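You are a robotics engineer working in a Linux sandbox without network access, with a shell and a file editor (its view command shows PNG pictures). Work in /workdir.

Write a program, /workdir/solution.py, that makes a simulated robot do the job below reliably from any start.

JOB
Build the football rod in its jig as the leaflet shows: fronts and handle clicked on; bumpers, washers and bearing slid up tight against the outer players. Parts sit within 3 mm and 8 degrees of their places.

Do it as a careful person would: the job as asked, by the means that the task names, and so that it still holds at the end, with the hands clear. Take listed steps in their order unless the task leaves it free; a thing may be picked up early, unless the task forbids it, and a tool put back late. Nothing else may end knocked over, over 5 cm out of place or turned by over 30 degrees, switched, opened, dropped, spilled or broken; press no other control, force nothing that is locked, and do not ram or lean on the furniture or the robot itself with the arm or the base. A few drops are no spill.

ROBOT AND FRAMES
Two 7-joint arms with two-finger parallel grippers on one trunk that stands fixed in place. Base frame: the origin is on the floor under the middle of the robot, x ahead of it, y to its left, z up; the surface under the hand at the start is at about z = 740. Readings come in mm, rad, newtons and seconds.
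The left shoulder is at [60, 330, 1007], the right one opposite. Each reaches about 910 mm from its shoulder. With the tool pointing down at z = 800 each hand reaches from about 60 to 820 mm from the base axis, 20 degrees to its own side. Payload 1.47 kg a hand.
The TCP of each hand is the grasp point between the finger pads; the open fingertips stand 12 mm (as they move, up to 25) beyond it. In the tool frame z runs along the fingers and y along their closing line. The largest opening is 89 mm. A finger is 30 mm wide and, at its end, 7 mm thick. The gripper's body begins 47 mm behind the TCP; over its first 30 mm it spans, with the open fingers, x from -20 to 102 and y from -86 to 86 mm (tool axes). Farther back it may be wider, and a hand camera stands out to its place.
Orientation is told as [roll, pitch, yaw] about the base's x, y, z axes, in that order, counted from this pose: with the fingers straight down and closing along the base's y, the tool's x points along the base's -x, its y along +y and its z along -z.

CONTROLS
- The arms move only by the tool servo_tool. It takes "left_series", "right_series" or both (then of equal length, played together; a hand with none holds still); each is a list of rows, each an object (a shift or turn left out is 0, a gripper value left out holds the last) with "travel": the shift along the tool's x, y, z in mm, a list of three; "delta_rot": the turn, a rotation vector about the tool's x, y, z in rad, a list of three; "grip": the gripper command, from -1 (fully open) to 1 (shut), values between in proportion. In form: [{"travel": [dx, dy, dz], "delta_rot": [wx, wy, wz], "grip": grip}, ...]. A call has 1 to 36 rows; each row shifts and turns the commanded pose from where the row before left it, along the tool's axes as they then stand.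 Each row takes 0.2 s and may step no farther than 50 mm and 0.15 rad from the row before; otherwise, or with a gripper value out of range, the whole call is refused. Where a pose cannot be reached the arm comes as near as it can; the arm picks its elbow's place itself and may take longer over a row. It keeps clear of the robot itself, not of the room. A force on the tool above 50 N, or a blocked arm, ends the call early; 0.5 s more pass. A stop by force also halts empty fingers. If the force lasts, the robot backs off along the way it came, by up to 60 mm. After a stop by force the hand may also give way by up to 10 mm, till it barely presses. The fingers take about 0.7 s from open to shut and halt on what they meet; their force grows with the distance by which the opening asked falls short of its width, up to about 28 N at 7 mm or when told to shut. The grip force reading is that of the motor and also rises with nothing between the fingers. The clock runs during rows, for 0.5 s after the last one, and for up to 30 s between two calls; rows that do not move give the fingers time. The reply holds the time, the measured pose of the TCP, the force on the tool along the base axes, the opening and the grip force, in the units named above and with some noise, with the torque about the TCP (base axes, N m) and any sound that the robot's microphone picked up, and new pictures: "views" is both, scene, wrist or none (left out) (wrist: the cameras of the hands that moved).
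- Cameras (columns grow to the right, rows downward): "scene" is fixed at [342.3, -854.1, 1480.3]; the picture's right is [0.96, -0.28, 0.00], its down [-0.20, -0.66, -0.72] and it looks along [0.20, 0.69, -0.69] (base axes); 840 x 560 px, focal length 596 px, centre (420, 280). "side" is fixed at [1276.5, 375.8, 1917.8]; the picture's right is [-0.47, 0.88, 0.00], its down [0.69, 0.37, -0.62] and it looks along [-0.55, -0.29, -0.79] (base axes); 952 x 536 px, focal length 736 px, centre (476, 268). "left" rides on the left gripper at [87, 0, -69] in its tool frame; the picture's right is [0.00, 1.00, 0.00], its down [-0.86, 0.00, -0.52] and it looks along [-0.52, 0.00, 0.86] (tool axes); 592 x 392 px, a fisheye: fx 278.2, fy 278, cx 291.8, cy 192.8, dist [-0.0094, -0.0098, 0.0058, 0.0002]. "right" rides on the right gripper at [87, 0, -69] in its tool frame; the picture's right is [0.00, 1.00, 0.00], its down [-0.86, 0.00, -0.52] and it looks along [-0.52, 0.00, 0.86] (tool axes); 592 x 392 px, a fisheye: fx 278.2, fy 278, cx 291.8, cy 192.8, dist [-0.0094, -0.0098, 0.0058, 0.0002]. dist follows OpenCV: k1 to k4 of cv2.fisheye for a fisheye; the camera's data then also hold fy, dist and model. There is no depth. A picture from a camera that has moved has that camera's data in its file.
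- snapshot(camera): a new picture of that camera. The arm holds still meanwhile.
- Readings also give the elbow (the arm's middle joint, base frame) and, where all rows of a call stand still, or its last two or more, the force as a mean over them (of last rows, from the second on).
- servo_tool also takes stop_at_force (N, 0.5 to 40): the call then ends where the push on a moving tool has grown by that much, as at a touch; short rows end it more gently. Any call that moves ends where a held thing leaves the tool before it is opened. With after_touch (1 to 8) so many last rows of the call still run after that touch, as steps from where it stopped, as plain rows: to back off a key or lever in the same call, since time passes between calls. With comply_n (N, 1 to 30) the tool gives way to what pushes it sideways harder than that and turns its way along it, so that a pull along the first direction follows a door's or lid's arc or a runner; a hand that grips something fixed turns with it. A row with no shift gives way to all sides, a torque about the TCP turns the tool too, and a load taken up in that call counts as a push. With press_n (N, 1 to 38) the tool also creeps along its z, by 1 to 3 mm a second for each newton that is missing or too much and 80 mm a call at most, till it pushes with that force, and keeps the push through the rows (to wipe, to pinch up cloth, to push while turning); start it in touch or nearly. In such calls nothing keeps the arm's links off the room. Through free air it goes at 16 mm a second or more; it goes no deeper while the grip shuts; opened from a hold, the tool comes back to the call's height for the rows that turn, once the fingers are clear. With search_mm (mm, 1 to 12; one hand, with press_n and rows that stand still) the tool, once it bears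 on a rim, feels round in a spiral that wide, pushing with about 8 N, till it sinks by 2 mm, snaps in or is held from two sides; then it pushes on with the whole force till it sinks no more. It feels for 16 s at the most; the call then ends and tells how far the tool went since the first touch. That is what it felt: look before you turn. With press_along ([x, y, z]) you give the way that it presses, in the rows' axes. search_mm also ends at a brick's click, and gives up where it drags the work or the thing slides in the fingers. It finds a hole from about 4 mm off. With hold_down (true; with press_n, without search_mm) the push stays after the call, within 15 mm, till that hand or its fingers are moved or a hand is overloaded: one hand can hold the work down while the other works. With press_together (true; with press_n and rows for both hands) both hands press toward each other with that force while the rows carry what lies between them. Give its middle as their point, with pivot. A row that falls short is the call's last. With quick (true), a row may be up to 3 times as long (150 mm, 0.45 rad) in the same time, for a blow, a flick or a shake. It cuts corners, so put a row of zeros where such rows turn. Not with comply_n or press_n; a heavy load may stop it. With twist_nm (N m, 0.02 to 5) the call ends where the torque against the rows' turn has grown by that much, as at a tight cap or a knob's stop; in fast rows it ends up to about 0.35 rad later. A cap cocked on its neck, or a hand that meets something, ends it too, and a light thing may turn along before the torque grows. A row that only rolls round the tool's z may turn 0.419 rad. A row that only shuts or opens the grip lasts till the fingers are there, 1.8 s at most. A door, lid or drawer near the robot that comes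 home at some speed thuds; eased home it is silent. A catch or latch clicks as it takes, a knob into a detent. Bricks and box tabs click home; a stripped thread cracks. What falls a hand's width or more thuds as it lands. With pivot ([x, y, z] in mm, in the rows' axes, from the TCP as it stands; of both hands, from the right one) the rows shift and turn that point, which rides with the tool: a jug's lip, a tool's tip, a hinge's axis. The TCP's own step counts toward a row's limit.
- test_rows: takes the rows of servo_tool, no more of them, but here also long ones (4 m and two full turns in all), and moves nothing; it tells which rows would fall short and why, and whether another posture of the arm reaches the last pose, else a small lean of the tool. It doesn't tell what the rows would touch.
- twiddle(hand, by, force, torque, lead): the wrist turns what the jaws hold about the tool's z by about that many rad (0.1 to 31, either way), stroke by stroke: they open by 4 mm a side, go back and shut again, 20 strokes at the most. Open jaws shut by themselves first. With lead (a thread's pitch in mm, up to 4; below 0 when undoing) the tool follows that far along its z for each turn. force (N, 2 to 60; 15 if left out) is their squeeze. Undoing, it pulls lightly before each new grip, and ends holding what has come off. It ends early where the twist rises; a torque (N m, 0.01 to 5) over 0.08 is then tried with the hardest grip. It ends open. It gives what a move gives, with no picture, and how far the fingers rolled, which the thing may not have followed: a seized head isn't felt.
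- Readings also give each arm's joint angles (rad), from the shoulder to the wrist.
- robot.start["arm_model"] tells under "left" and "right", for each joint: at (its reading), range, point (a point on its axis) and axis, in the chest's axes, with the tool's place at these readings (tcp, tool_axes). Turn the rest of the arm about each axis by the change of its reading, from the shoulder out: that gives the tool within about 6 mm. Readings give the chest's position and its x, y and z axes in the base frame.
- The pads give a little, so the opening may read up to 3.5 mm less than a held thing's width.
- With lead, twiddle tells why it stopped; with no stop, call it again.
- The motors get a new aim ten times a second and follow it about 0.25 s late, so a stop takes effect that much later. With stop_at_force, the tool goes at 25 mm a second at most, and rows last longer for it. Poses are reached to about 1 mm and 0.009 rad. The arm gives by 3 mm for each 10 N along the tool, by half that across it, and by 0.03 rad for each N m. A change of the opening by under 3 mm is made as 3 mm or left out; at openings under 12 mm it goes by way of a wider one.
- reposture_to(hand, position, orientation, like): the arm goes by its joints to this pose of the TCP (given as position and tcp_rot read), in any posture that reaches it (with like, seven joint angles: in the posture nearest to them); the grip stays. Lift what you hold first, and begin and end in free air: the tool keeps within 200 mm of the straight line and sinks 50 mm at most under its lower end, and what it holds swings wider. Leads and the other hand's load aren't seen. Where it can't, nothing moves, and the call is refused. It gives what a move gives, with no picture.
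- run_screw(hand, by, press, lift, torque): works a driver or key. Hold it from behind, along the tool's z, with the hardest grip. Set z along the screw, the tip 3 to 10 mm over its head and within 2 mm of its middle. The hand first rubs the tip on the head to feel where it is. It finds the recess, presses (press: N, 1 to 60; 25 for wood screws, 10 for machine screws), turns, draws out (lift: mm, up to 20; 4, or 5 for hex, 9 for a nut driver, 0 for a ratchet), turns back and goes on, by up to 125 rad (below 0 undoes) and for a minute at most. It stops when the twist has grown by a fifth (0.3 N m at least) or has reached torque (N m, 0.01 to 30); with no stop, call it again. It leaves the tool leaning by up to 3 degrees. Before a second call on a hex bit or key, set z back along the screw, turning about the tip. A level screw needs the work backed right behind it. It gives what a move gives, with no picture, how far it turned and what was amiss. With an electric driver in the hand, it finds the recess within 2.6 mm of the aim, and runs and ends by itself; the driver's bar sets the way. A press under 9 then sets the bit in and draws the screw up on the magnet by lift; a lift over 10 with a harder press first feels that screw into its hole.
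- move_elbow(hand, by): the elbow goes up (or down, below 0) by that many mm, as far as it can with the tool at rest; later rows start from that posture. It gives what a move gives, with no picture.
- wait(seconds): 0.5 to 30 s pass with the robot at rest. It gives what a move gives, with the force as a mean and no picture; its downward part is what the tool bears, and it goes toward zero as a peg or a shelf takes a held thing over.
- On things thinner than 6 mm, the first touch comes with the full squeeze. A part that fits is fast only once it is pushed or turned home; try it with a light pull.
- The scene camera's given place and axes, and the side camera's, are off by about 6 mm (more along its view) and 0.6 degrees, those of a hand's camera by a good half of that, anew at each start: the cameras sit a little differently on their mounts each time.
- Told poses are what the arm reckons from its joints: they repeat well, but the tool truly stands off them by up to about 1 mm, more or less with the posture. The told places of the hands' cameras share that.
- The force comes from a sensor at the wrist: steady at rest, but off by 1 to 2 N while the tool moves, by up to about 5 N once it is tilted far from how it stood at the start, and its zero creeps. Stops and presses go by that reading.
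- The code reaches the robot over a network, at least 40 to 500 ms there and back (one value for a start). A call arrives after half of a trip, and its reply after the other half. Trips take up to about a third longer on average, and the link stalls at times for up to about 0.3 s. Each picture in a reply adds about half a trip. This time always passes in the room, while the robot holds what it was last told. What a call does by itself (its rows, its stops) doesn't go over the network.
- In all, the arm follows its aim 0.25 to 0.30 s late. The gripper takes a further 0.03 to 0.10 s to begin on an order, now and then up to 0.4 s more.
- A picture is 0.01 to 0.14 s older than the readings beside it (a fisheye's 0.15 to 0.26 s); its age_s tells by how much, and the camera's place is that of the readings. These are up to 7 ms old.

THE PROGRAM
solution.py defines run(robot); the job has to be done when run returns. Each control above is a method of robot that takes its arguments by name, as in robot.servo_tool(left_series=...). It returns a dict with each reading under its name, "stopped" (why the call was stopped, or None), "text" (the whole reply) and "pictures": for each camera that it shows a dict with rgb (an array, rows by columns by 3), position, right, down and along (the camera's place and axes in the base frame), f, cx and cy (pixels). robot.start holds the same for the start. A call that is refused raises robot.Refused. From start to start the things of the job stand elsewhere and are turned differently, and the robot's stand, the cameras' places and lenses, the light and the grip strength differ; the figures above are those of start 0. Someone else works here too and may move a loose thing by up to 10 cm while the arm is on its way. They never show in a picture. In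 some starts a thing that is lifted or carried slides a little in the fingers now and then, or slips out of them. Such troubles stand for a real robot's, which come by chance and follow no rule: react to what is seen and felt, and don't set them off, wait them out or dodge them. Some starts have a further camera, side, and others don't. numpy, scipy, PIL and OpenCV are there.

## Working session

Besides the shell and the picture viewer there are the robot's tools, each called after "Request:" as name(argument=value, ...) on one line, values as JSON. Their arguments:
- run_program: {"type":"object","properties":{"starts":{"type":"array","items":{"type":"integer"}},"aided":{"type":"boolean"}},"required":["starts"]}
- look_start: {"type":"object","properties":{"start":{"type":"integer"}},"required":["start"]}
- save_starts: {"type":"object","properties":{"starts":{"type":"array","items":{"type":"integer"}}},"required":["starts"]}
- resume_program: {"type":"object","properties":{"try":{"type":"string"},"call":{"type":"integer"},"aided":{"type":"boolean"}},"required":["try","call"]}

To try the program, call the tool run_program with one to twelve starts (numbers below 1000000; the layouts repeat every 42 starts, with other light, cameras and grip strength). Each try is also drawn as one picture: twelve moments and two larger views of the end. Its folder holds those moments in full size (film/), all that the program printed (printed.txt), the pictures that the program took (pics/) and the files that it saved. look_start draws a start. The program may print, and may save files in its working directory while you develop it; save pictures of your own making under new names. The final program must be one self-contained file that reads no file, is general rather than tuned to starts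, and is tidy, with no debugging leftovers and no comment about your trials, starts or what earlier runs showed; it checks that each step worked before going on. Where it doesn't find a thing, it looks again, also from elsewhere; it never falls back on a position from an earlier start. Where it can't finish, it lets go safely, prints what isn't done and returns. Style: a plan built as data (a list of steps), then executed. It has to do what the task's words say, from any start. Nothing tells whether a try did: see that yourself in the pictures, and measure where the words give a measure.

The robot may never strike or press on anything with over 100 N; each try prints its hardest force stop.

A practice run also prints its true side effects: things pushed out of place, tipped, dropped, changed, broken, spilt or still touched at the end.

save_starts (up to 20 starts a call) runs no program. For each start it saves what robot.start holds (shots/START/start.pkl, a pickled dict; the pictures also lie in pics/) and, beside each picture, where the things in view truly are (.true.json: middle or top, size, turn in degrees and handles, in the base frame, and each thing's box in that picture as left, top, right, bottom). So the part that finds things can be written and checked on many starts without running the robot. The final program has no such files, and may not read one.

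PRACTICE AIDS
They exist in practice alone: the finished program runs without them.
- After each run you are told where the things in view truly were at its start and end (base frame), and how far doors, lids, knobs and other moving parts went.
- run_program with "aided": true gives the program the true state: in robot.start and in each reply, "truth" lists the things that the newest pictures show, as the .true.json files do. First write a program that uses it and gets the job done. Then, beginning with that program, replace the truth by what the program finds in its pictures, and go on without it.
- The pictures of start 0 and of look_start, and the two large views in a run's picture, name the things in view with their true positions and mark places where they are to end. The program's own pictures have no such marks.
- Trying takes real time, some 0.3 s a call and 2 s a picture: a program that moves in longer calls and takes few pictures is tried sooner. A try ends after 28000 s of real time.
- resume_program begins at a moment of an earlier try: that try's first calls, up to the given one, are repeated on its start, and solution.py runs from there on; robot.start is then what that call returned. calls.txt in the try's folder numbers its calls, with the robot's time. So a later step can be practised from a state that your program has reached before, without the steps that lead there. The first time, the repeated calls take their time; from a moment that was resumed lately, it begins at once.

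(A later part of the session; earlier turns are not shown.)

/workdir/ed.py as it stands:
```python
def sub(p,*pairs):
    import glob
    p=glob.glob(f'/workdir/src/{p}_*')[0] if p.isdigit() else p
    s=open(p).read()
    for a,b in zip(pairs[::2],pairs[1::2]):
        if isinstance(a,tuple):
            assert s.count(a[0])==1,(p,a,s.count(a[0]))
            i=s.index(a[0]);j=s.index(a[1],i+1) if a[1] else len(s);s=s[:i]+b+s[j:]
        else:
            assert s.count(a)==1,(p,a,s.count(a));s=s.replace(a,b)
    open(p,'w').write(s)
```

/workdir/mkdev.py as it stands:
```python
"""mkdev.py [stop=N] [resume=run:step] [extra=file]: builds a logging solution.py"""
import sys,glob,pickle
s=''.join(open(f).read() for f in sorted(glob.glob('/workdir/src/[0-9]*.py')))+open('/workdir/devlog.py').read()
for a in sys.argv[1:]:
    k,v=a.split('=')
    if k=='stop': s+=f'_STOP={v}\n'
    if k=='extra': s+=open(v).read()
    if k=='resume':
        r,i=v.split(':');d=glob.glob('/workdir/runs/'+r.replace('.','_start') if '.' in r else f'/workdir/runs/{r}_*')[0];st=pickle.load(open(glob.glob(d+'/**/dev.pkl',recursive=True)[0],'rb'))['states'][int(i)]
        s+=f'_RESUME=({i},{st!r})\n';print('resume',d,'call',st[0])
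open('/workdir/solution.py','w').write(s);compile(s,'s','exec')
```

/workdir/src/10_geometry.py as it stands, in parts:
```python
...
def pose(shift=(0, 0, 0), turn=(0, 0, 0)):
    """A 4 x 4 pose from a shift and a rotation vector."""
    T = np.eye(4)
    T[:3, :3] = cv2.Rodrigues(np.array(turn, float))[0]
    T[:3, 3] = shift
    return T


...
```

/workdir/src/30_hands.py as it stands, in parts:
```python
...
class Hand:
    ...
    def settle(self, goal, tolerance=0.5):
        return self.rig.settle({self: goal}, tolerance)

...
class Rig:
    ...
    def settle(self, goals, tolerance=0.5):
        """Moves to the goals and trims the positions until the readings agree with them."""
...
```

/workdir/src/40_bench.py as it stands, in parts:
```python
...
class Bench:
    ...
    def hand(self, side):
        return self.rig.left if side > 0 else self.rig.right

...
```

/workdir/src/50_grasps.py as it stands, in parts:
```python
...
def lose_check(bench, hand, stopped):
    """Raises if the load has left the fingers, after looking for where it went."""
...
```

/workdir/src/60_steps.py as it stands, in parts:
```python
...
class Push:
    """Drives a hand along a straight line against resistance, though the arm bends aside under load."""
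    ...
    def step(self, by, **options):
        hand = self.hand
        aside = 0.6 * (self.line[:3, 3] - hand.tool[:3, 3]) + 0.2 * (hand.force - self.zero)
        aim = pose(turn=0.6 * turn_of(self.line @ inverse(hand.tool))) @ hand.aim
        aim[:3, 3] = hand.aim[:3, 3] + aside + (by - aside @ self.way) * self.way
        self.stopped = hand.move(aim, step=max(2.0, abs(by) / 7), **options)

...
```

```bash
cd /workdir && cat src/60_steps.py
```

```text
# ---------------------------------------------------------------- pushing

class Push:
    """Drives a hand along a straight line against resistance, though the arm bends aside under load."""

    def __init__(self, hand, way, line=None):
        self.hand, self.way, self.zero = hand, way, hand.force
        self.line = hand.tool if line is None else line
        self.snaps, self.stopped = hand.rig.snaps, None

    @property
    def snapped(self):
        return self.hand.rig.snaps > self.snaps

    @property
    def gone(self):
        return (self.hand.tool[:3, 3] - self.line[:3, 3]) @ self.way

    @property
    def force(self):
        return (self.zero - self.hand.force) @ self.way

    @property
    def over(self):
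        """Whether something has snapped in or slipped out."""
        return self.snapped or "left the tool" in (self.stopped or "")

    def step(self, by, **options):
        hand = self.hand
        aside = 0.6 * (self.line[:3, 3] - hand.tool[:3, 3]) + 0.2 * (hand.force - self.zero)
        aim = pose(turn=0.6 * turn_of(self.line @ inverse(hand.tool))) @ hand.aim
        aim[:3, 3] = hand.aim[:3, 3] + aside + (by - aside @ self.way) * self.way
        self.stopped = hand.move(aim, step=max(2.0, abs(by) / 7), **options)

    def advance(self, length, most):
        """Goes on till it has gone that far, pushes with that force, or something snaps in or slips."""
        by = 3.0
        for _ in range(60):
            before, left = self.gone, length - self.gone
            if left < 0.5 or self.force > most or self.over:
                return
            by = min(by, left + 0.5, 1 + (most - self.force) / 4 if by <= 3 else by)
            self.step(by, **({"stop_at_force": 6} if by > 4 else {}))
            by = float(np.clip(2.5 * (self.gone - before), 3, 45))

    def coax(self, length):
        """Goes on that far with little force, wriggling the load free where it catches."""
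        for radius in (0.8, 1.4, 2.0, 1.4, 2.0):
            self.advance(length, 5)
            if self.gone > length - 2 or self.over:
                return
            self.ease_off()
            self.stopped = wriggle(self.hand, radius, self.way)

    def ease_off(self):
        for _ in range(8):
            if self.force > 1.5:
                self.step(-min(0.4 * self.force + 0.5, 8))


# ---------------------------------------------------------------- the players

NUDGES = [(0, 0), (0, 0), (1.2, 0), (-1.2, 0), (0, 1.2), (0, -1.2), (2.2, 0), (-2.2, 0)]


def lay_half(bench, kind, goal, above, seated):
    """Lays a half on the goal from that far above; it is to go down to within seated. Returns the hand and the half."""
    hand = fetch(bench, bench.loose(kind), goal, bench.rig.hands)
    thing = hand.load
    for _ in range(2):
        carry(bench, hand, shifted(goal, 21 * Z))
        seen = bench.drift(look_at_load(bench, hand)) @ goal
        lose_check(bench, hand, lower(hand, seen, above, 3, 10))
        for radius in (1.2, 2.2, 3.2):
            if thing.pose[2, 3] - seen[2, 3] > seated:
                lose_check(bench, hand, wriggle(hand, radius, -Z))
        if thing.pose[2, 3] - seen[2, 3] <= seated:
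            let_go(hand, 35)
            return hand, thing
    raise Trouble(f"the {kind.name} does not go down into its place")


def check_half(bench, view, thing, goal):
    goal_here = bench.drift(view) @ goal
    fit = bench.fit(thing, [view], goal_here, (2, 2, 1.5, 0.03, 0.03, 0.03))
    ends = [(-55, 0, 7), (55, 0, 7), (GROOVE, TORSO, 7)]
    off = np.abs(apply(fit.pose, ends) - apply(goal_here, ends)).max(0)
    if fit.agreement < 0.5 or np.any(off > (2.2, 2.2, 4)):
        search(bench, thing, goal)
        raise Trouble(f"the {thing.kind.name} does not lie in its place")
    thing.pose = goal


def seat_back(bench, nest):
    goal = bench.jig.pose @ pose((0, nest, BED))
    if all(thing.loose or distance(thing.pose, goal) > 1 for thing in bench.players):
        hand, back = lay_half(bench, BACK, goal, 12, 3.5)
        check_half(bench, hand.look(), back, goal)
        back.loose = False


def press_chest(hand, goal, along):
    """Presses with shut fingers on the front at the goal, that far toward its head."""
    yaw, lean = yaw_and_lean(hand.tool)
    tops = [pad_pose(apply(goal, (along, 0, HALF + 1)), yaw, share * lean, 0) for share in (0, 0.5, 1)]
    top = next((T for T in tops if hand.reaches(T)), tops[-1])
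    hand.move(shifted(top, 20 * Z), width=0)
    hand.settle(shifted(top, 7 * Z), 0.8)
    push = Push(hand, -Z)
    push.step(11, stop_at_force=4)
    push.advance(14, 45)
    push.ease_off()
    hand.move(shifted(hand.aim, 35 * Z), width=50)


def click_front(bench, nest):
    goal, snaps = bench.jig.pose @ pose((0, nest, BED + HALF)), bench.rig.snaps
    hand, front = lay_half(bench, FRONT, goal, 8, 2.4)
    for along in (10, 20, 0):
        if bench.rig.snaps == snaps:
            check_half(bench, hand.look(), front, goal)
            press_chest(hand, goal, along)
    if bench.rig.snaps == snaps:
        raise Trouble("the front did not click")
    front.pose, front.loose = goal, False


# ---------------------------------------------------------------- the rod

Sight = namedtuple("Sight", "view y hole roll")
Place = namedtuple("Place", "side y facing")  # where a hand holds the rod, and to which end of it its camera points
BESIDE_HOLES = [Place(side, y + side * off, -side) for side, y in zip((1, -1), HOLES[1:]) for off in (60, 48, 75, 90)]
BESIDE_PLAYERS = [Place(side, y - side * off, side) for side, y in zip((1, -1), HOLES[::2]) for off in (60, 48, 72)]
NEAR_ENDS = [Place(side, side * out, -side)
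             for out in (330, 310, 290, 350, 270, *range(190, 60, -20)) for side in (1, -1)]


def rod_holds(bench, goal, places):
    """For both hands, tool poses in the rod's frame, each at the first of its places that will do."""
    rod, room, holds = bench.rod, bench.room(bench.rod), {}
    for high, lean, (side, y, facing) in product((15, 19, 22), (0.3, 0.4, 0.2, 0.5, 0.1, 0, 0.6, 0.7, -0.2), places):
        hand, hold = bench.hand(side), backed(tool_pose((0, y, 0), -facing * np.pi / 2, -lean * Y), high)
        if hand not in holds and all(hand.reaches(T @ hold) and clearance(T @ hold @ gripper_boxes(26), room, 3) > 0.5
                                     for T in (rod.pose, goal)):
            holds[hand] = hold
    if len(holds) < 2:
        for front in bench.loose(FRONT):
            if front.pose is not None and clearance(front.pose @ FRONT.boxes, rod.pose @ ROD.boxes) < 25:
                relay(bench, front)
        find_strayed_rod(bench)
        raise Trouble("the hands cannot take hold of the rod")
    return {hand: holds[hand] for hand in bench.rig.hands}


def fit_rod(bench, view, T, y, sigma):
    """Fits the rod about its point y. It starts from several places, since a reflection can pass for the outline."""
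    starts = [T @ pose(across * X) for across in np.array([0, -1.2, 1.2]) * sigma[0]]
    return max((bench.fit(bench.rod, [view], starts, sigma, radii, T @ pose(y * Y))
                for radii in ((10, 6, 3, 2)[sigma[0] < 2:], (3, 2, 2))), key=lambda fit: fit.agreement)


def sight_rod(bench, hand, T, sigma):
    """Looks at the rod, expected at T, before a hand: the view, the middle of its hole and its roll (nan if none)."""
    view, y = hand.look(), HOLES[1 if hand.side > 0 else 2]
    up = -hand.tool[:3, 2] @ T[:3, :3]
    lean = pose(turn=np.arctan2(up[0], up[2]) * Y)
    fit = fit_rod(bench, view, T @ lean, y, sigma)
    seen = fit.pose @ inverse(lean)
    score, shift, roll = find_hole(view, seen, y)
    if score < (0.38 if fit.agreement > 0.35 else 0.5):
        shift, roll = 0, np.nan
    return Sight(view, y, apply(seen, (0, y + shift, 0)), roll)


def hover_over_rod(bench, goal, places):
    """Brings both hands over the rod and returns their holds."""
    holds = rod_holds(bench, goal, places)
    for hand, hold in holds.items():
        go(bench, hand, backed(bench.rod.pose @ hold, 40), 36)
    return holds


def sight_holes(bench):
    """Corrects the rod's pose by the holes before the two hands, and returns their roll."""
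    left, right = (sight_rod(bench, hand, bench.rod.pose, (3, 0, 0.5, 0.002, 0, 0.01)) for hand in bench.rig.hands)
    bench.rod.pose = rod_through(left.hole, right.hole, np.mean(HOLES[1:]))
    return (left.roll + right.roll) / 2


def take_rod(bench, holds):
    rig, rod = bench.rig, bench.rod
    rig.move({hand: [hand.aim] for hand in holds}, width=27)
    rig.settle({hand: backed(rod.pose @ hold, 24) for hand, hold in holds.items()}, 0.8)
    rig.move({hand: [backed(hand.aim, -24)] for hand in holds}, 8, stop_at_force=5)
    if all(distance(hand.tool, rod.pose @ hold) < 3.5 for hand, hold in holds.items()):
        rig.grip(rig.hands, 0)
        if all(11 < hand.width < 19 for hand in rig.hands):
            for hand in rig.hands:
                hand.load, hand.held = rod, inverse(hand.tool) @ rod.pose
            return
        rig.grip(rig.hands, 27)
    rig.move({hand: [backed(hand.aim, HOVER)] for hand in holds})
    find_strayed_rod(bench)
    raise Trouble("the fingers did not get round the rod")


def move_rod(bench, poses):
    """Moves the rod through the poses with both hands, and raises if one of them has lost it."""
    rig = bench.rig
    stopped = rig.move({hand: [T @ inverse(hand.held) for T in poses] for hand in rig.hands}, 18)
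    if "left the tool" in (stopped or "") or any(not 11 < hand.width < 19 for hand in rig.hands):
        raise Trouble("the rod is not in both hands")


def carry_rod(bench, goal):
    """Lifts the rod over all that is in the way and brings it over the goal."""
    height = max(TABLE + 86, bench.rod.pose[2, 3] + 20)
    move_rod(bench, [at_height(bench.rod.pose, height), at_height(goal, height), shifted(goal, 16 * Z)])


def lower_rod(bench, targets):
    """Lowers the rod till it touches. True if the hands got down to their targets."""
    rig = bench.rig
    rig.settle({hand: shifted(T, 13 * Z) for hand, T in targets.items()}, 0.5)
    rig.move({hand: [shifted(hand.aim, -15 * Z)] for hand in targets}, 2.5, stop_at_force=5)
    move_rod(bench, [])
    return all(hand.tool[2, 3] - T[2, 3] < 3 for hand, T in targets.items())


def leave_rod(bench, goal):
    rig = bench.rig
    for hand in rig.hands:
        hand.load = None
    rig.grip(rig.hands, 30)
    rig.move({hand: [backed(hand.aim, 40)] for hand in rig.hands}, 20)
    bench.rod.pose = goal


def on_rest(bench):
    return shifted(bench.rest.pose, ROD_ON_REST * Z)


def return_rod(bench, turn, places):
    """Takes the rod at those places and lays it on its rest, turned by that much."""
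    goal = on_rest(bench) @ pose(turn=turn * Y)
    take_rod(bench, hover_over_rod(bench, goal, places))
    carry_rod(bench, goal)
    lower_rod(bench, {hand: goal @ inverse(hand.held) for hand in bench.rig.hands})
    leave_rod(bench, on_rest(bench))


def recover_rod(bench):
    """Brings a rod that has strayed back to its rest, and sees whether it has knocked a back out of its nest."""
    find_strayed_rod(bench)
    if distance(bench.rod.pose, on_rest(bench)) > 6:
        return_rod(bench, 0, NEAR_ENDS)
    for back in [thing for thing in bench.players if not thing.loose]:
        back.loose = True
        with suppress(Trouble):
            check_half(bench, look_at(bench, back.pose[:3, 3], 150), back, back.pose)
            back.loose = False
    for nest in NESTS:
        seat_back(bench, nest)


def take_rod_holes_up(bench, goal):
    """Takes the rod with its holes near the top. A rod that has rolled is first turned on its rest, bit by bit."""
    for turns_made in range(9):
        holds, roll = hover_over_rod(bench, goal, BESIDE_HOLES), sight_holes(bench)
        if abs(roll) < 0.4:
            return take_rod(bench, holds)
        if np.isnan(roll) and turns_made == 0:
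            recover_rod(bench)
        else:
            return_rod(bench, -0.4 if roll > 0 else 0.4, BESIDE_HOLES)
    raise Trouble("the holes of the rod do not come to the top")


def hole_misses(bench, goal, sights):
    """How far each hole that was seen is from its place on the rod at the goal."""
    if any(np.isnan(sight.roll) for sight in sights):
        raise Trouble("a hole of the rod is not where it should be")
    return np.array([apply(bench.drift(sight.view) @ goal, sight.y * Y) - sight.hole for sight in sights])


def seat_rod(bench, goal, sight, slack):
    """Lays the held rod on the goal, aiming by what each hand sights before it. A roll within the slack is left."""
    hands = bench.rig.hands
    carry_rod(bench, goal)
    for nudge in NUDGES:
        sights = [sight(bench, hand, hand.tool @ hand.held, (0.3, 0, 1.5, 0.005, 0, 0.005)) for hand in hands]
        misses, roll = hole_misses(bench, goal, sights), np.mean([seen.roll for seen in sights])
        misses[:, 1] = misses[:, 1].mean()
        for hand, miss in zip(hands, misses):
            hand.held = inverse(shifted(hand.tool, miss)) @ goal @ pose(turn=roll * (abs(roll) > slack) * Y)
        if lower_rod(bench, {hand: goal @ pose((*nudge, 0)) @ inverse(hand.held) for hand in hands}):
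            return leave_rod(bench, goal)
        move_rod(bench, [shifted(goal, 16 * Z)])
    raise Trouble("the rod does not go down into its place")


def lay_rod(bench):
    goal = bench.jig.pose @ ROD_IN_JIG
    if distance(bench.rod.pose, on_rest(bench)) > 6 or bench.loose(BACK):
        recover_rod(bench)
    take_rod_holes_up(bench, goal)
    seat_rod(bench, goal, sight_rod, 0.06)
    sights = [sight_rod(bench, hand, goal, (1, 0, 2, 0.005, 0, 0.005)) for hand in bench.rig.hands]
    if np.any(np.abs(hole_misses(bench, goal, sights)) > (3, 3, 5)):
        raise Trouble("the rod does not lie over the pins")
    bench.rod.loose = False


# ---------------------------------------------------------------- the rod with its players on

def outer_hole(side):
    return HOLES[0 if side > 0 else 2]


def outer_player(rod, side):
    return rod @ pose((-GROOVE, outer_hole(side), 0))


def in_nest(bench, view, side):
    """Whether a picture shows the outer player on that side lying in its nest."""
    goal = outer_player(bench.drift(view) @ bench.jig.pose @ ROD_IN_JIG, side)
    fit = fit_pose([view], FRONT.solids, goal, (2, 2, 2, 0.02, 0.02, 0.02), (6, 3, 2))
    return fit.agreement > 0.5 and distance(fit.pose, goal) < 3.5


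def fit_player(view, rod, side, starts, sigma):
    """Finds an outer player: where the rod passes through it, and how far it is rolled from the rod's given pose."""
    fit = best_fit([view], FRONT.solids, starts, np.maximum(sigma, (0, 3, 0, 0, 0.12, 0)), (12, 8, 5, 3, 2, 2))
    if fit.agreement < 0.5:
        raise Trouble("a player on the rod is not to be seen")
    return Sight(view, outer_hole(side), apply(fit.pose, GROOVE * X), turn_of(inverse(rod) @ fit.pose)[1])


def sight_player(bench, hand, T, sigma):
    return fit_player(hand.look(), T, hand.side, outer_player(T, hand.side), sigma)


def keep_seated(bench):
    """Lays the rod with its players back into the nests if it has been lifted out of them."""
    goal = bench.rod.pose = bench.jig.pose @ ROD_IN_JIG
    views = {side: look_at(bench, outer_player(goal, side)[:3, 3], 190, hands=[bench.hand(side)]) for side in (1, -1)}
    if all(in_nest(bench, view, side) for side, view in views.items()):
        return
    sights, height = [], TABLE + RIM + HALF
    for side, view in views.items():
        scan = Scan(view, outer_player(goal, side)[:3, 3], (90, 50), height + 7, 60)
        starts = [T for _, T in scan.run(FRONT.solids, askew(0.35, 0.05, height), "orange")[:3]]
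        sights.append(fit_player(view, goal, side, [*starts, outer_player(goal, side)], (4, 4, 5, 0.03, 0.12, 0.05)))
    left, right = sights
    bench.rod.pose = rod_through(left.hole, right.hole, HOLES[1]) @ pose(turn=(left.roll + right.roll) / 2 * Y)
    take_rod(bench, hover_over_rod(bench, goal, BESIDE_PLAYERS))
    seat_rod(bench, goal, sight_player, 0.02)


# ---------------------------------------------------------------- the fittings

PROBES = [(0, 0), (0, -1.8), (0, 1.8), (1.8, 0), (-1.8, 0), (0, 0), (0, -3.4), (0, 3.4)]


def on_rod(rod, side, out):
    """The pose of a fitting that far out along one end of the rod, its leading end toward the players."""
    return rod @ pose((0, side * out, 0), (0, 0, np.pi * (side > 0)))


def out_of(rod, side, T):
    return side * apply(inverse(rod), T[:3, 3])[1]


def seat_of(kind, side):
    """How far out from the rod's middle a fitting belongs."""
    if kind is HANDLE:
        return ROD_END - 6.5
    stack = (BUMPER, WASHER, BEARING)
    inner = sum(2 * other.half_length for other in stack[:stack.index(kind)])
    return side * outer_hole(side) + TORSO + inner + kind.half_length


def start_on_rod(bench, hand):
    """Gets the load over the rod's end. Returns the push that does it and how far out that began."""
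    thing, side, rod = hand.load, hand.side, bench.rod
    entry = ROD_END + thing.kind.half_length
    for x, z in PROBES:
        carry(bench, hand, on_rod(rod.pose, side, entry + 22))
        view = look_at_load(bench, hand)
        fit = fit_rod(bench, view, rod.pose, side * ROD_END, (2, 2, 0.5, 0, 0, 0.003))
        if fit.agreement < 0.36:
            raise Trouble("the rod's end is not where it should be")
        start = on_rod(fit.pose, side, entry + 4) @ pose((x, 0, z)) @ inverse(hand.held)
        hand.settle(start)
        push = Push(hand, -side * rod.pose[:3, 1], start)
        push.step(13, stop_at_force=9 if thing.kind in (BEARING, HANDLE) else 4)
        if push.gone <= 8 and not push.over and thing.kind is not WASHER:
            push.stopped = wriggle(hand, 1.4, push.way)
        if push.gone <= 8 and not push.over:
            push.step(-8 - push.gone)
        if push.gone > 8 or push.over:
            return push, entry + 4
    raise Trouble(f"the {thing.kind.name} does not go over the rod's end")


def slide_home(push, kind, length):
    """Slides a fitting that far and then up tight, or till it snaps in."""
    push.advance(length - 4, 40)
    if not push.snapped and push.gone > length - 6:
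        push.advance(length + 4, 45 if kind is HANDLE else push.force + 5)


def thread(bench, kind, side):
    """Puts a fitting on one end of the rod and slides it as far as the hand can go. Returns it."""
    hand, rod = bench.hand(side), bench.rod
    fetch(bench, bench.loose(kind), on_rod(rod.pose, side, ROD_END + kind.half_length + 22), [hand])
    thing = hand.load
    push, out = start_on_rod(bench, hand)
    length, room = out - seat_of(kind, side), bench.room(thing, rod)
    opened, palm = gripper_boxes(round(hand.width + 9)), gripper_boxes(round(hand.width))[6:]
    free = next((d - 5 for d in np.arange(14, length, 2)
                 if clearance(shifted(push.line, d * push.way) @ opened, room, 1) < 0
                 or clearance(shifted(push.line, d * push.way) @ palm, bench.boxes(among=[rod]), 3) < 2), None)
    push.coax(min(length - 8, free or length))
    if free is None:
        slide_home(push, kind, length)
    else:
        push.advance(free, 40)
    push.ease_off()
    thing.pose, thing.loose = on_rod(rod.pose, side, out - push.gone), False
    let_go(hand)
    return thing


def shove(bench, thing, side):
    """Pushes a fitting along the rod to its place from behind, with the fingers astride the rod."""
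    hand, rod, kind = bench.hand(side), bench.rod, thing.kind
    out, width = out_of(rod.pose, side, thing.pose), 12.5 if kind is HANDLE else 21
    astride = on_rod(np.eye(4), side, out + kind.half_length + 19) @ pad_pose((0, 0, -7), -np.pi / 2, (0, 0, 0), width)
    travel(bench, hand, backed(rod.pose @ astride, HOVER), width)
    fit = fit_rod(bench, hand.look(), rod.pose, side * out, (2, 0, 0.5, 0, 0, 0.003))
    start = (fit.pose if fit.agreement > 0.45 else rod.pose) @ astride
    hand.settle(backed(start, 28))
    hand.move(backed(hand.aim, -28), step=7, stop_at_force=2.5)
    if distance(hand.tool, start) > 3:
        hand.move(backed(hand.aim, HOVER))
        raise Trouble("the fingers did not get astride the rod")
    push = Push(hand, -side * rod.pose[:3, 1], start)
    slide_home(push, kind, out + 4 - seat_of(kind, side))
    push.ease_off()
    thing.pose = on_rod(rod.pose, side, min(out, out + 4 - push.gone))
    hand.grip(2 * kind.radius + 10)
    hand.move(shifted(hand.aim, -3 * push.way), shifted(hand.aim, HOVER * Z - 3 * push.way), step=20)


def sight_fitting(bench, view, kind, side, out):
    """How far out a picture shows a fitting that was left at out, or None. It may sit cocked on the rod's tip."""
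    rod, seat = bench.drift(view) @ bench.rod.pose, seat_of(kind, side)
    near, anywhere = ([on_rod(rod, side, at) for at in outs]
                      for outs in (out + 1.5 * np.arange(-1, 4), np.arange(seat, ROD_END + kind.half_length, 4)))
    cocked = [on_rod(rod, side, ROD_END - deep) @ pose(turn=tilt * X) @ pose(-kind.half_length * Y)
              for tilt, deep in product((-0.4, 0, 0.4), (3, 9))]
    square, tilted = (1, 2, 0.5, 0.02, 0, 0.02), (1, 2, 2.5, 0.1, 0, 0.1)
    for starts, sigma, radii, least in ((near, square, (3, 2, 2), 0.6), (anywhere, square, (6, 3, 2), 0.6),
                                        (cocked, tilted, (8, 6, 3, 2), 0.72), (near, square, (6, 3, 2), 0.48)):
        fits = [fit_pose([view], kind.solids, T, sigma, radii, bench.boxes(*bench.fittings)) for T in starts]
        for fit in sorted(fits, key=lambda fit: -fit.agreement):
            found = out_of(rod, side, fit.pose) + (starts is cocked) * kind.radius * abs(fit.pose[2, 1])
            if fit.agreement > least and found > seat - 1.6:
                doubtful = kind is WASHER and (found < seat + 10 or fit.agreement < 0.6)  # any edge is half a washer
                if not doubtful or bare_from(view, rod, side * (found + kind.half_length)):
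                    return found
    return None


def gap_of(bench, thing, side):
    """Looks down at a fitting on the rod and returns how far it is from its place."""
    rod, kind = bench.rod, thing.kind
    out, seat = out_of(rod.pose, side, thing.pose), seat_of(kind, side)
    for yaws in ((np.pi, 0), (0, np.pi)):
        view = look_at(bench, thing.pose[:3, 3], 150, yaws, hands=[bench.hand(side)])
        if out < seat + 20 and kind is not HANDLE and not in_nest(bench, view, side):
            raise Trouble("the players do not lie in their nests")
        found = sight_fitting(bench, view, kind, side, out)
        if found is not None:
            thing.pose = on_rod(rod.pose, side, found)
            return found - seat
    thing.loose = True
    search(bench, thing, thing.pose)
    raise Trouble(f"the {kind.name} is not on the rod")


def threaded(bench, kind, side):
    """The fitting of that kind that is on that end of the rod, or None."""
    return next((thing for thing in bench.fittings
                 if thing.kind is kind and not thing.loose and out_of(bench.rod.pose, side, thing.pose) > 0), None)


def fit_ring(bench, kind, side):
    thing = threaded(bench, kind, side) or thread(bench, kind, side)
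    for allowed in (1.2, 1.8, 2.3):
        if gap_of(bench, thing, side) < allowed:
            return
        shove(bench, thing, side)
    raise Trouble(f"the {kind.name} does not go up tight")


def click_handle(bench):
    snaps = bench.rig.snaps
    handle = threaded(bench, HANDLE, -1) or thread(bench, HANDLE, -1)
    for _ in range(3):
        if bench.rig.snaps == snaps:
            gap_of(bench, handle, -1)
            shove(bench, handle, -1)
    if bench.rig.snaps == snaps:
        raise Trouble("the handle did not click")
```

```bash
cd /workdir && sed -n 140,240p src/30_hands.py; sed -n 1,40p src/10_geometry.py
```

```text
        """Goes by the joints to a pose high in the air with the fingers down, and ends with the elbow up."""
        robot, out, yaw = self.rig.robot, goal[:3, 3] - self.shoulder, self.wound_yaw(goal)
        like = [-self.side * np.arctan2(out[1], out[0]), 0, 0, 2, 0, 1.2, self.posture(goal[:3, 3], -Z, yaw)[1] - np.pi]
        with suppress(robot.Refused):
            self.rig.reading.update(robot.reposture_to(
                hand=self.name, position=goal[:3, 3].tolist(), orientation=[0, 0, float(wrap(yaw))],
                like=[float(angle) for angle in like]))
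            self.aim, self.yaw = self.tool, self.wound_yaw(self.tool)

    def ease_arm(self):
        """Helps an arm that has fallen short of its goal: the elbow goes up, and a folded arm also out."""
        with suppress(self.rig.robot.Refused):
            self.rig.reading.update(self.rig.robot.move_elbow(hand=self.name, by=150))
        if self.stretch(self.tool) < FOLDED:
            self.move(shifted(self.aim, 70 * Z + 55 * unit((self.tool[:3, 3] - self.shoulder) * (1, 1, 0))), step=20)

    def grip(self, width):
        self.rig.grip([self], width)
        return self.width

    def view(self, picture):
        return View(picture, self.balance, self.mount, self.tool @ finger_boxes(self.width))

    def look(self):
        time.sleep(0.25)  # a picture is that much older than its readings
        self.rig.reading.update(self.rig.robot.snapshot(camera=self.name))
        return self.view(self.rig.reading["pictures"][self.name])


class Rig:
    """The robot with its latest readings."""

    def __init__(self, robot):
        self.robot, self.reading = robot, dict(robot.start)
        self.left, self.right = Hand(self, "left"), Hand(self, "right")
        self.hands = (self.left, self.right)
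        self.snaps = 0

    def send(self, series, **options):
        reply = self.robot.servo_tool(**{hand.name + "_series": rows for hand, rows in series.items()}, **options)
        self.reading.update(reply)
        self.snaps += any(line.startswith("heard") and "snap" in line for line in reply["text"].splitlines())
        for hand in self.hands:
            if hand.load:
                hand.load.pose = hand.tool @ hand.held
        return reply["stopped"] or ("out of reach" if "out of reach" in reply["text"] else None)

    def grip(self, hands, width):
        self.send({hand: [{"grip": float(np.clip(1 - 2 * width / OPEN, -1, 1))}] for hand in hands})

    def move(self, goals, step=45.0, width=None, **options):
        """Moves one hand or both through their goal poses. Returns why it was stopped, or None."""
        paths = {hand: [hand.aim] for hand in goals}
        yaws = {hand: hand.yaw for hand in goals}
        for leg in zip(*goals.values()):
            count = max(len(hand.line(paths[hand][-1], yaws[hand], goal, step)[0]) for hand, goal in zip(goals, leg))
            for hand, goal in zip(goals, leg):
                poses, yaws[hand] = hand.line(paths[hand][-1], yaws[hand], goal, step, count)
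                paths[hand] += poses
        length = len(next(iter(paths.values())))
        for first in range(0, length - 1, 36):
            series = {}
            for hand, path in paths.items():
                steps = [inverse(a) @ b for a, b in zip(path[first:first + 36], path[first + 1:])]
                series[hand] = [{"travel": T[:3, 3].tolist(), "delta_rot": turn_of(T).tolist()} for T in steps]
                if width is not None:
                    series[hand][0]["grip"] = float(np.clip(1 - 2 * width / OPEN, -1, 1))
            stopped = self.send(series, **options)
            for hand, path in paths.items():
                self.track(hand, path[first:first + 37], stopped or "press_n" in options)
            if stopped:
                return stopped
        return None

    @staticmethod
    def track(hand, path, cut_short):
        """Keeps up with where the arm is commanded to be, which its readings scatter round."""
        reached = min(range(len(path)), key=lambda i: np.linalg.norm((path[i] - hand.tool) * (100, 100, 100, 1)))
        for T in path[1:reached + 1] + [hand.tool]:
            hand.yaw += wrap(yaw_and_lean(T)[0] - hand.yaw)
        off = inverse(path[-1]) @ hand.tool
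        loaded = np.linalg.norm(hand.force) > 4
        share = 1.0 if cut_short or (np.linalg.norm(off[:3, 3]) > 2.5 and not loaded) else 0.0 if loaded else 0.3
        hand.aim = path[-1] @ pose(share * off[:3, 3], share * turn_of(off))

    def settle(self, goals, tolerance=0.5):
        """Moves to the goals and trims the positions until the readings agree with them."""
        stopped = self.move({hand: [goal] for hand, goal in goals.items()}, 25.0)
        for _ in range(3):
            offs = {hand: goal[:3, 3] - hand.tool[:3, 3] for hand, goal in goals.items()}
            trims = {hand: [shifted(hand.aim, 0.6 * off)] for hand, off in offs.items()
                     if np.linalg.norm(off) > tolerance}
            if stopped or not trims:
                break
            stopped = self.move(trims)
        return stopped
"""Builds the three-man football rod in its jig."""
import time
from collections import namedtuple
from contextlib import suppress
from functools import lru_cache
from itertools import product

import cv2
import numpy as np
from scipy.sparse import csr_matrix
from scipy.sparse.csgraph import dijkstra
from scipy.spatial import ConvexHull
from scipy.spatial.transform import Rotation

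# ---------------------------------------------------------------- poses

X, Y, Z = np.eye(3)
TOOL_DOWN = np.diag([-1.0, 1.0, -1.0, 1.0])


def unit(v):
    return v / np.maximum(np.linalg.norm(v, axis=-1, keepdims=True), 1e-9)


def wrap(angle):
    return (angle + np.pi) % (2 * np.pi) - np.pi


def pose(shift=(0, 0, 0), turn=(0, 0, 0)):
    """A 4 x 4 pose from a shift and a rotation vector."""
    T = np.eye(4)
    T[:3, :3] = cv2.Rodrigues(np.array(turn, float))[0]
    T[:3, 3] = shift
    return T


def flat_pose(x, y, z, yaw):
    return pose((x, y, z), (0, 0, yaw))
```

```bash
cd /workdir && python - <<'EOF'
from ed import sub
sub('60','''        hand.settle(start)
        push = Push(hand, -side * rod.pose[:3, 1], start)
        push.step(13''','''        lose_check(bench, hand, hand.settle(start))
        push = Push(hand, -side * rod.pose[:3, 1], start)
        push.step(13''')
s=open('/workdir/src/60_steps.py').read().rstrip('\n')+'\n';open('/workdir/src/60_steps.py','w').write(s)
EOF
awk 'length>120' src/*.py; python mkdev.py
```

```text
(no output)
```

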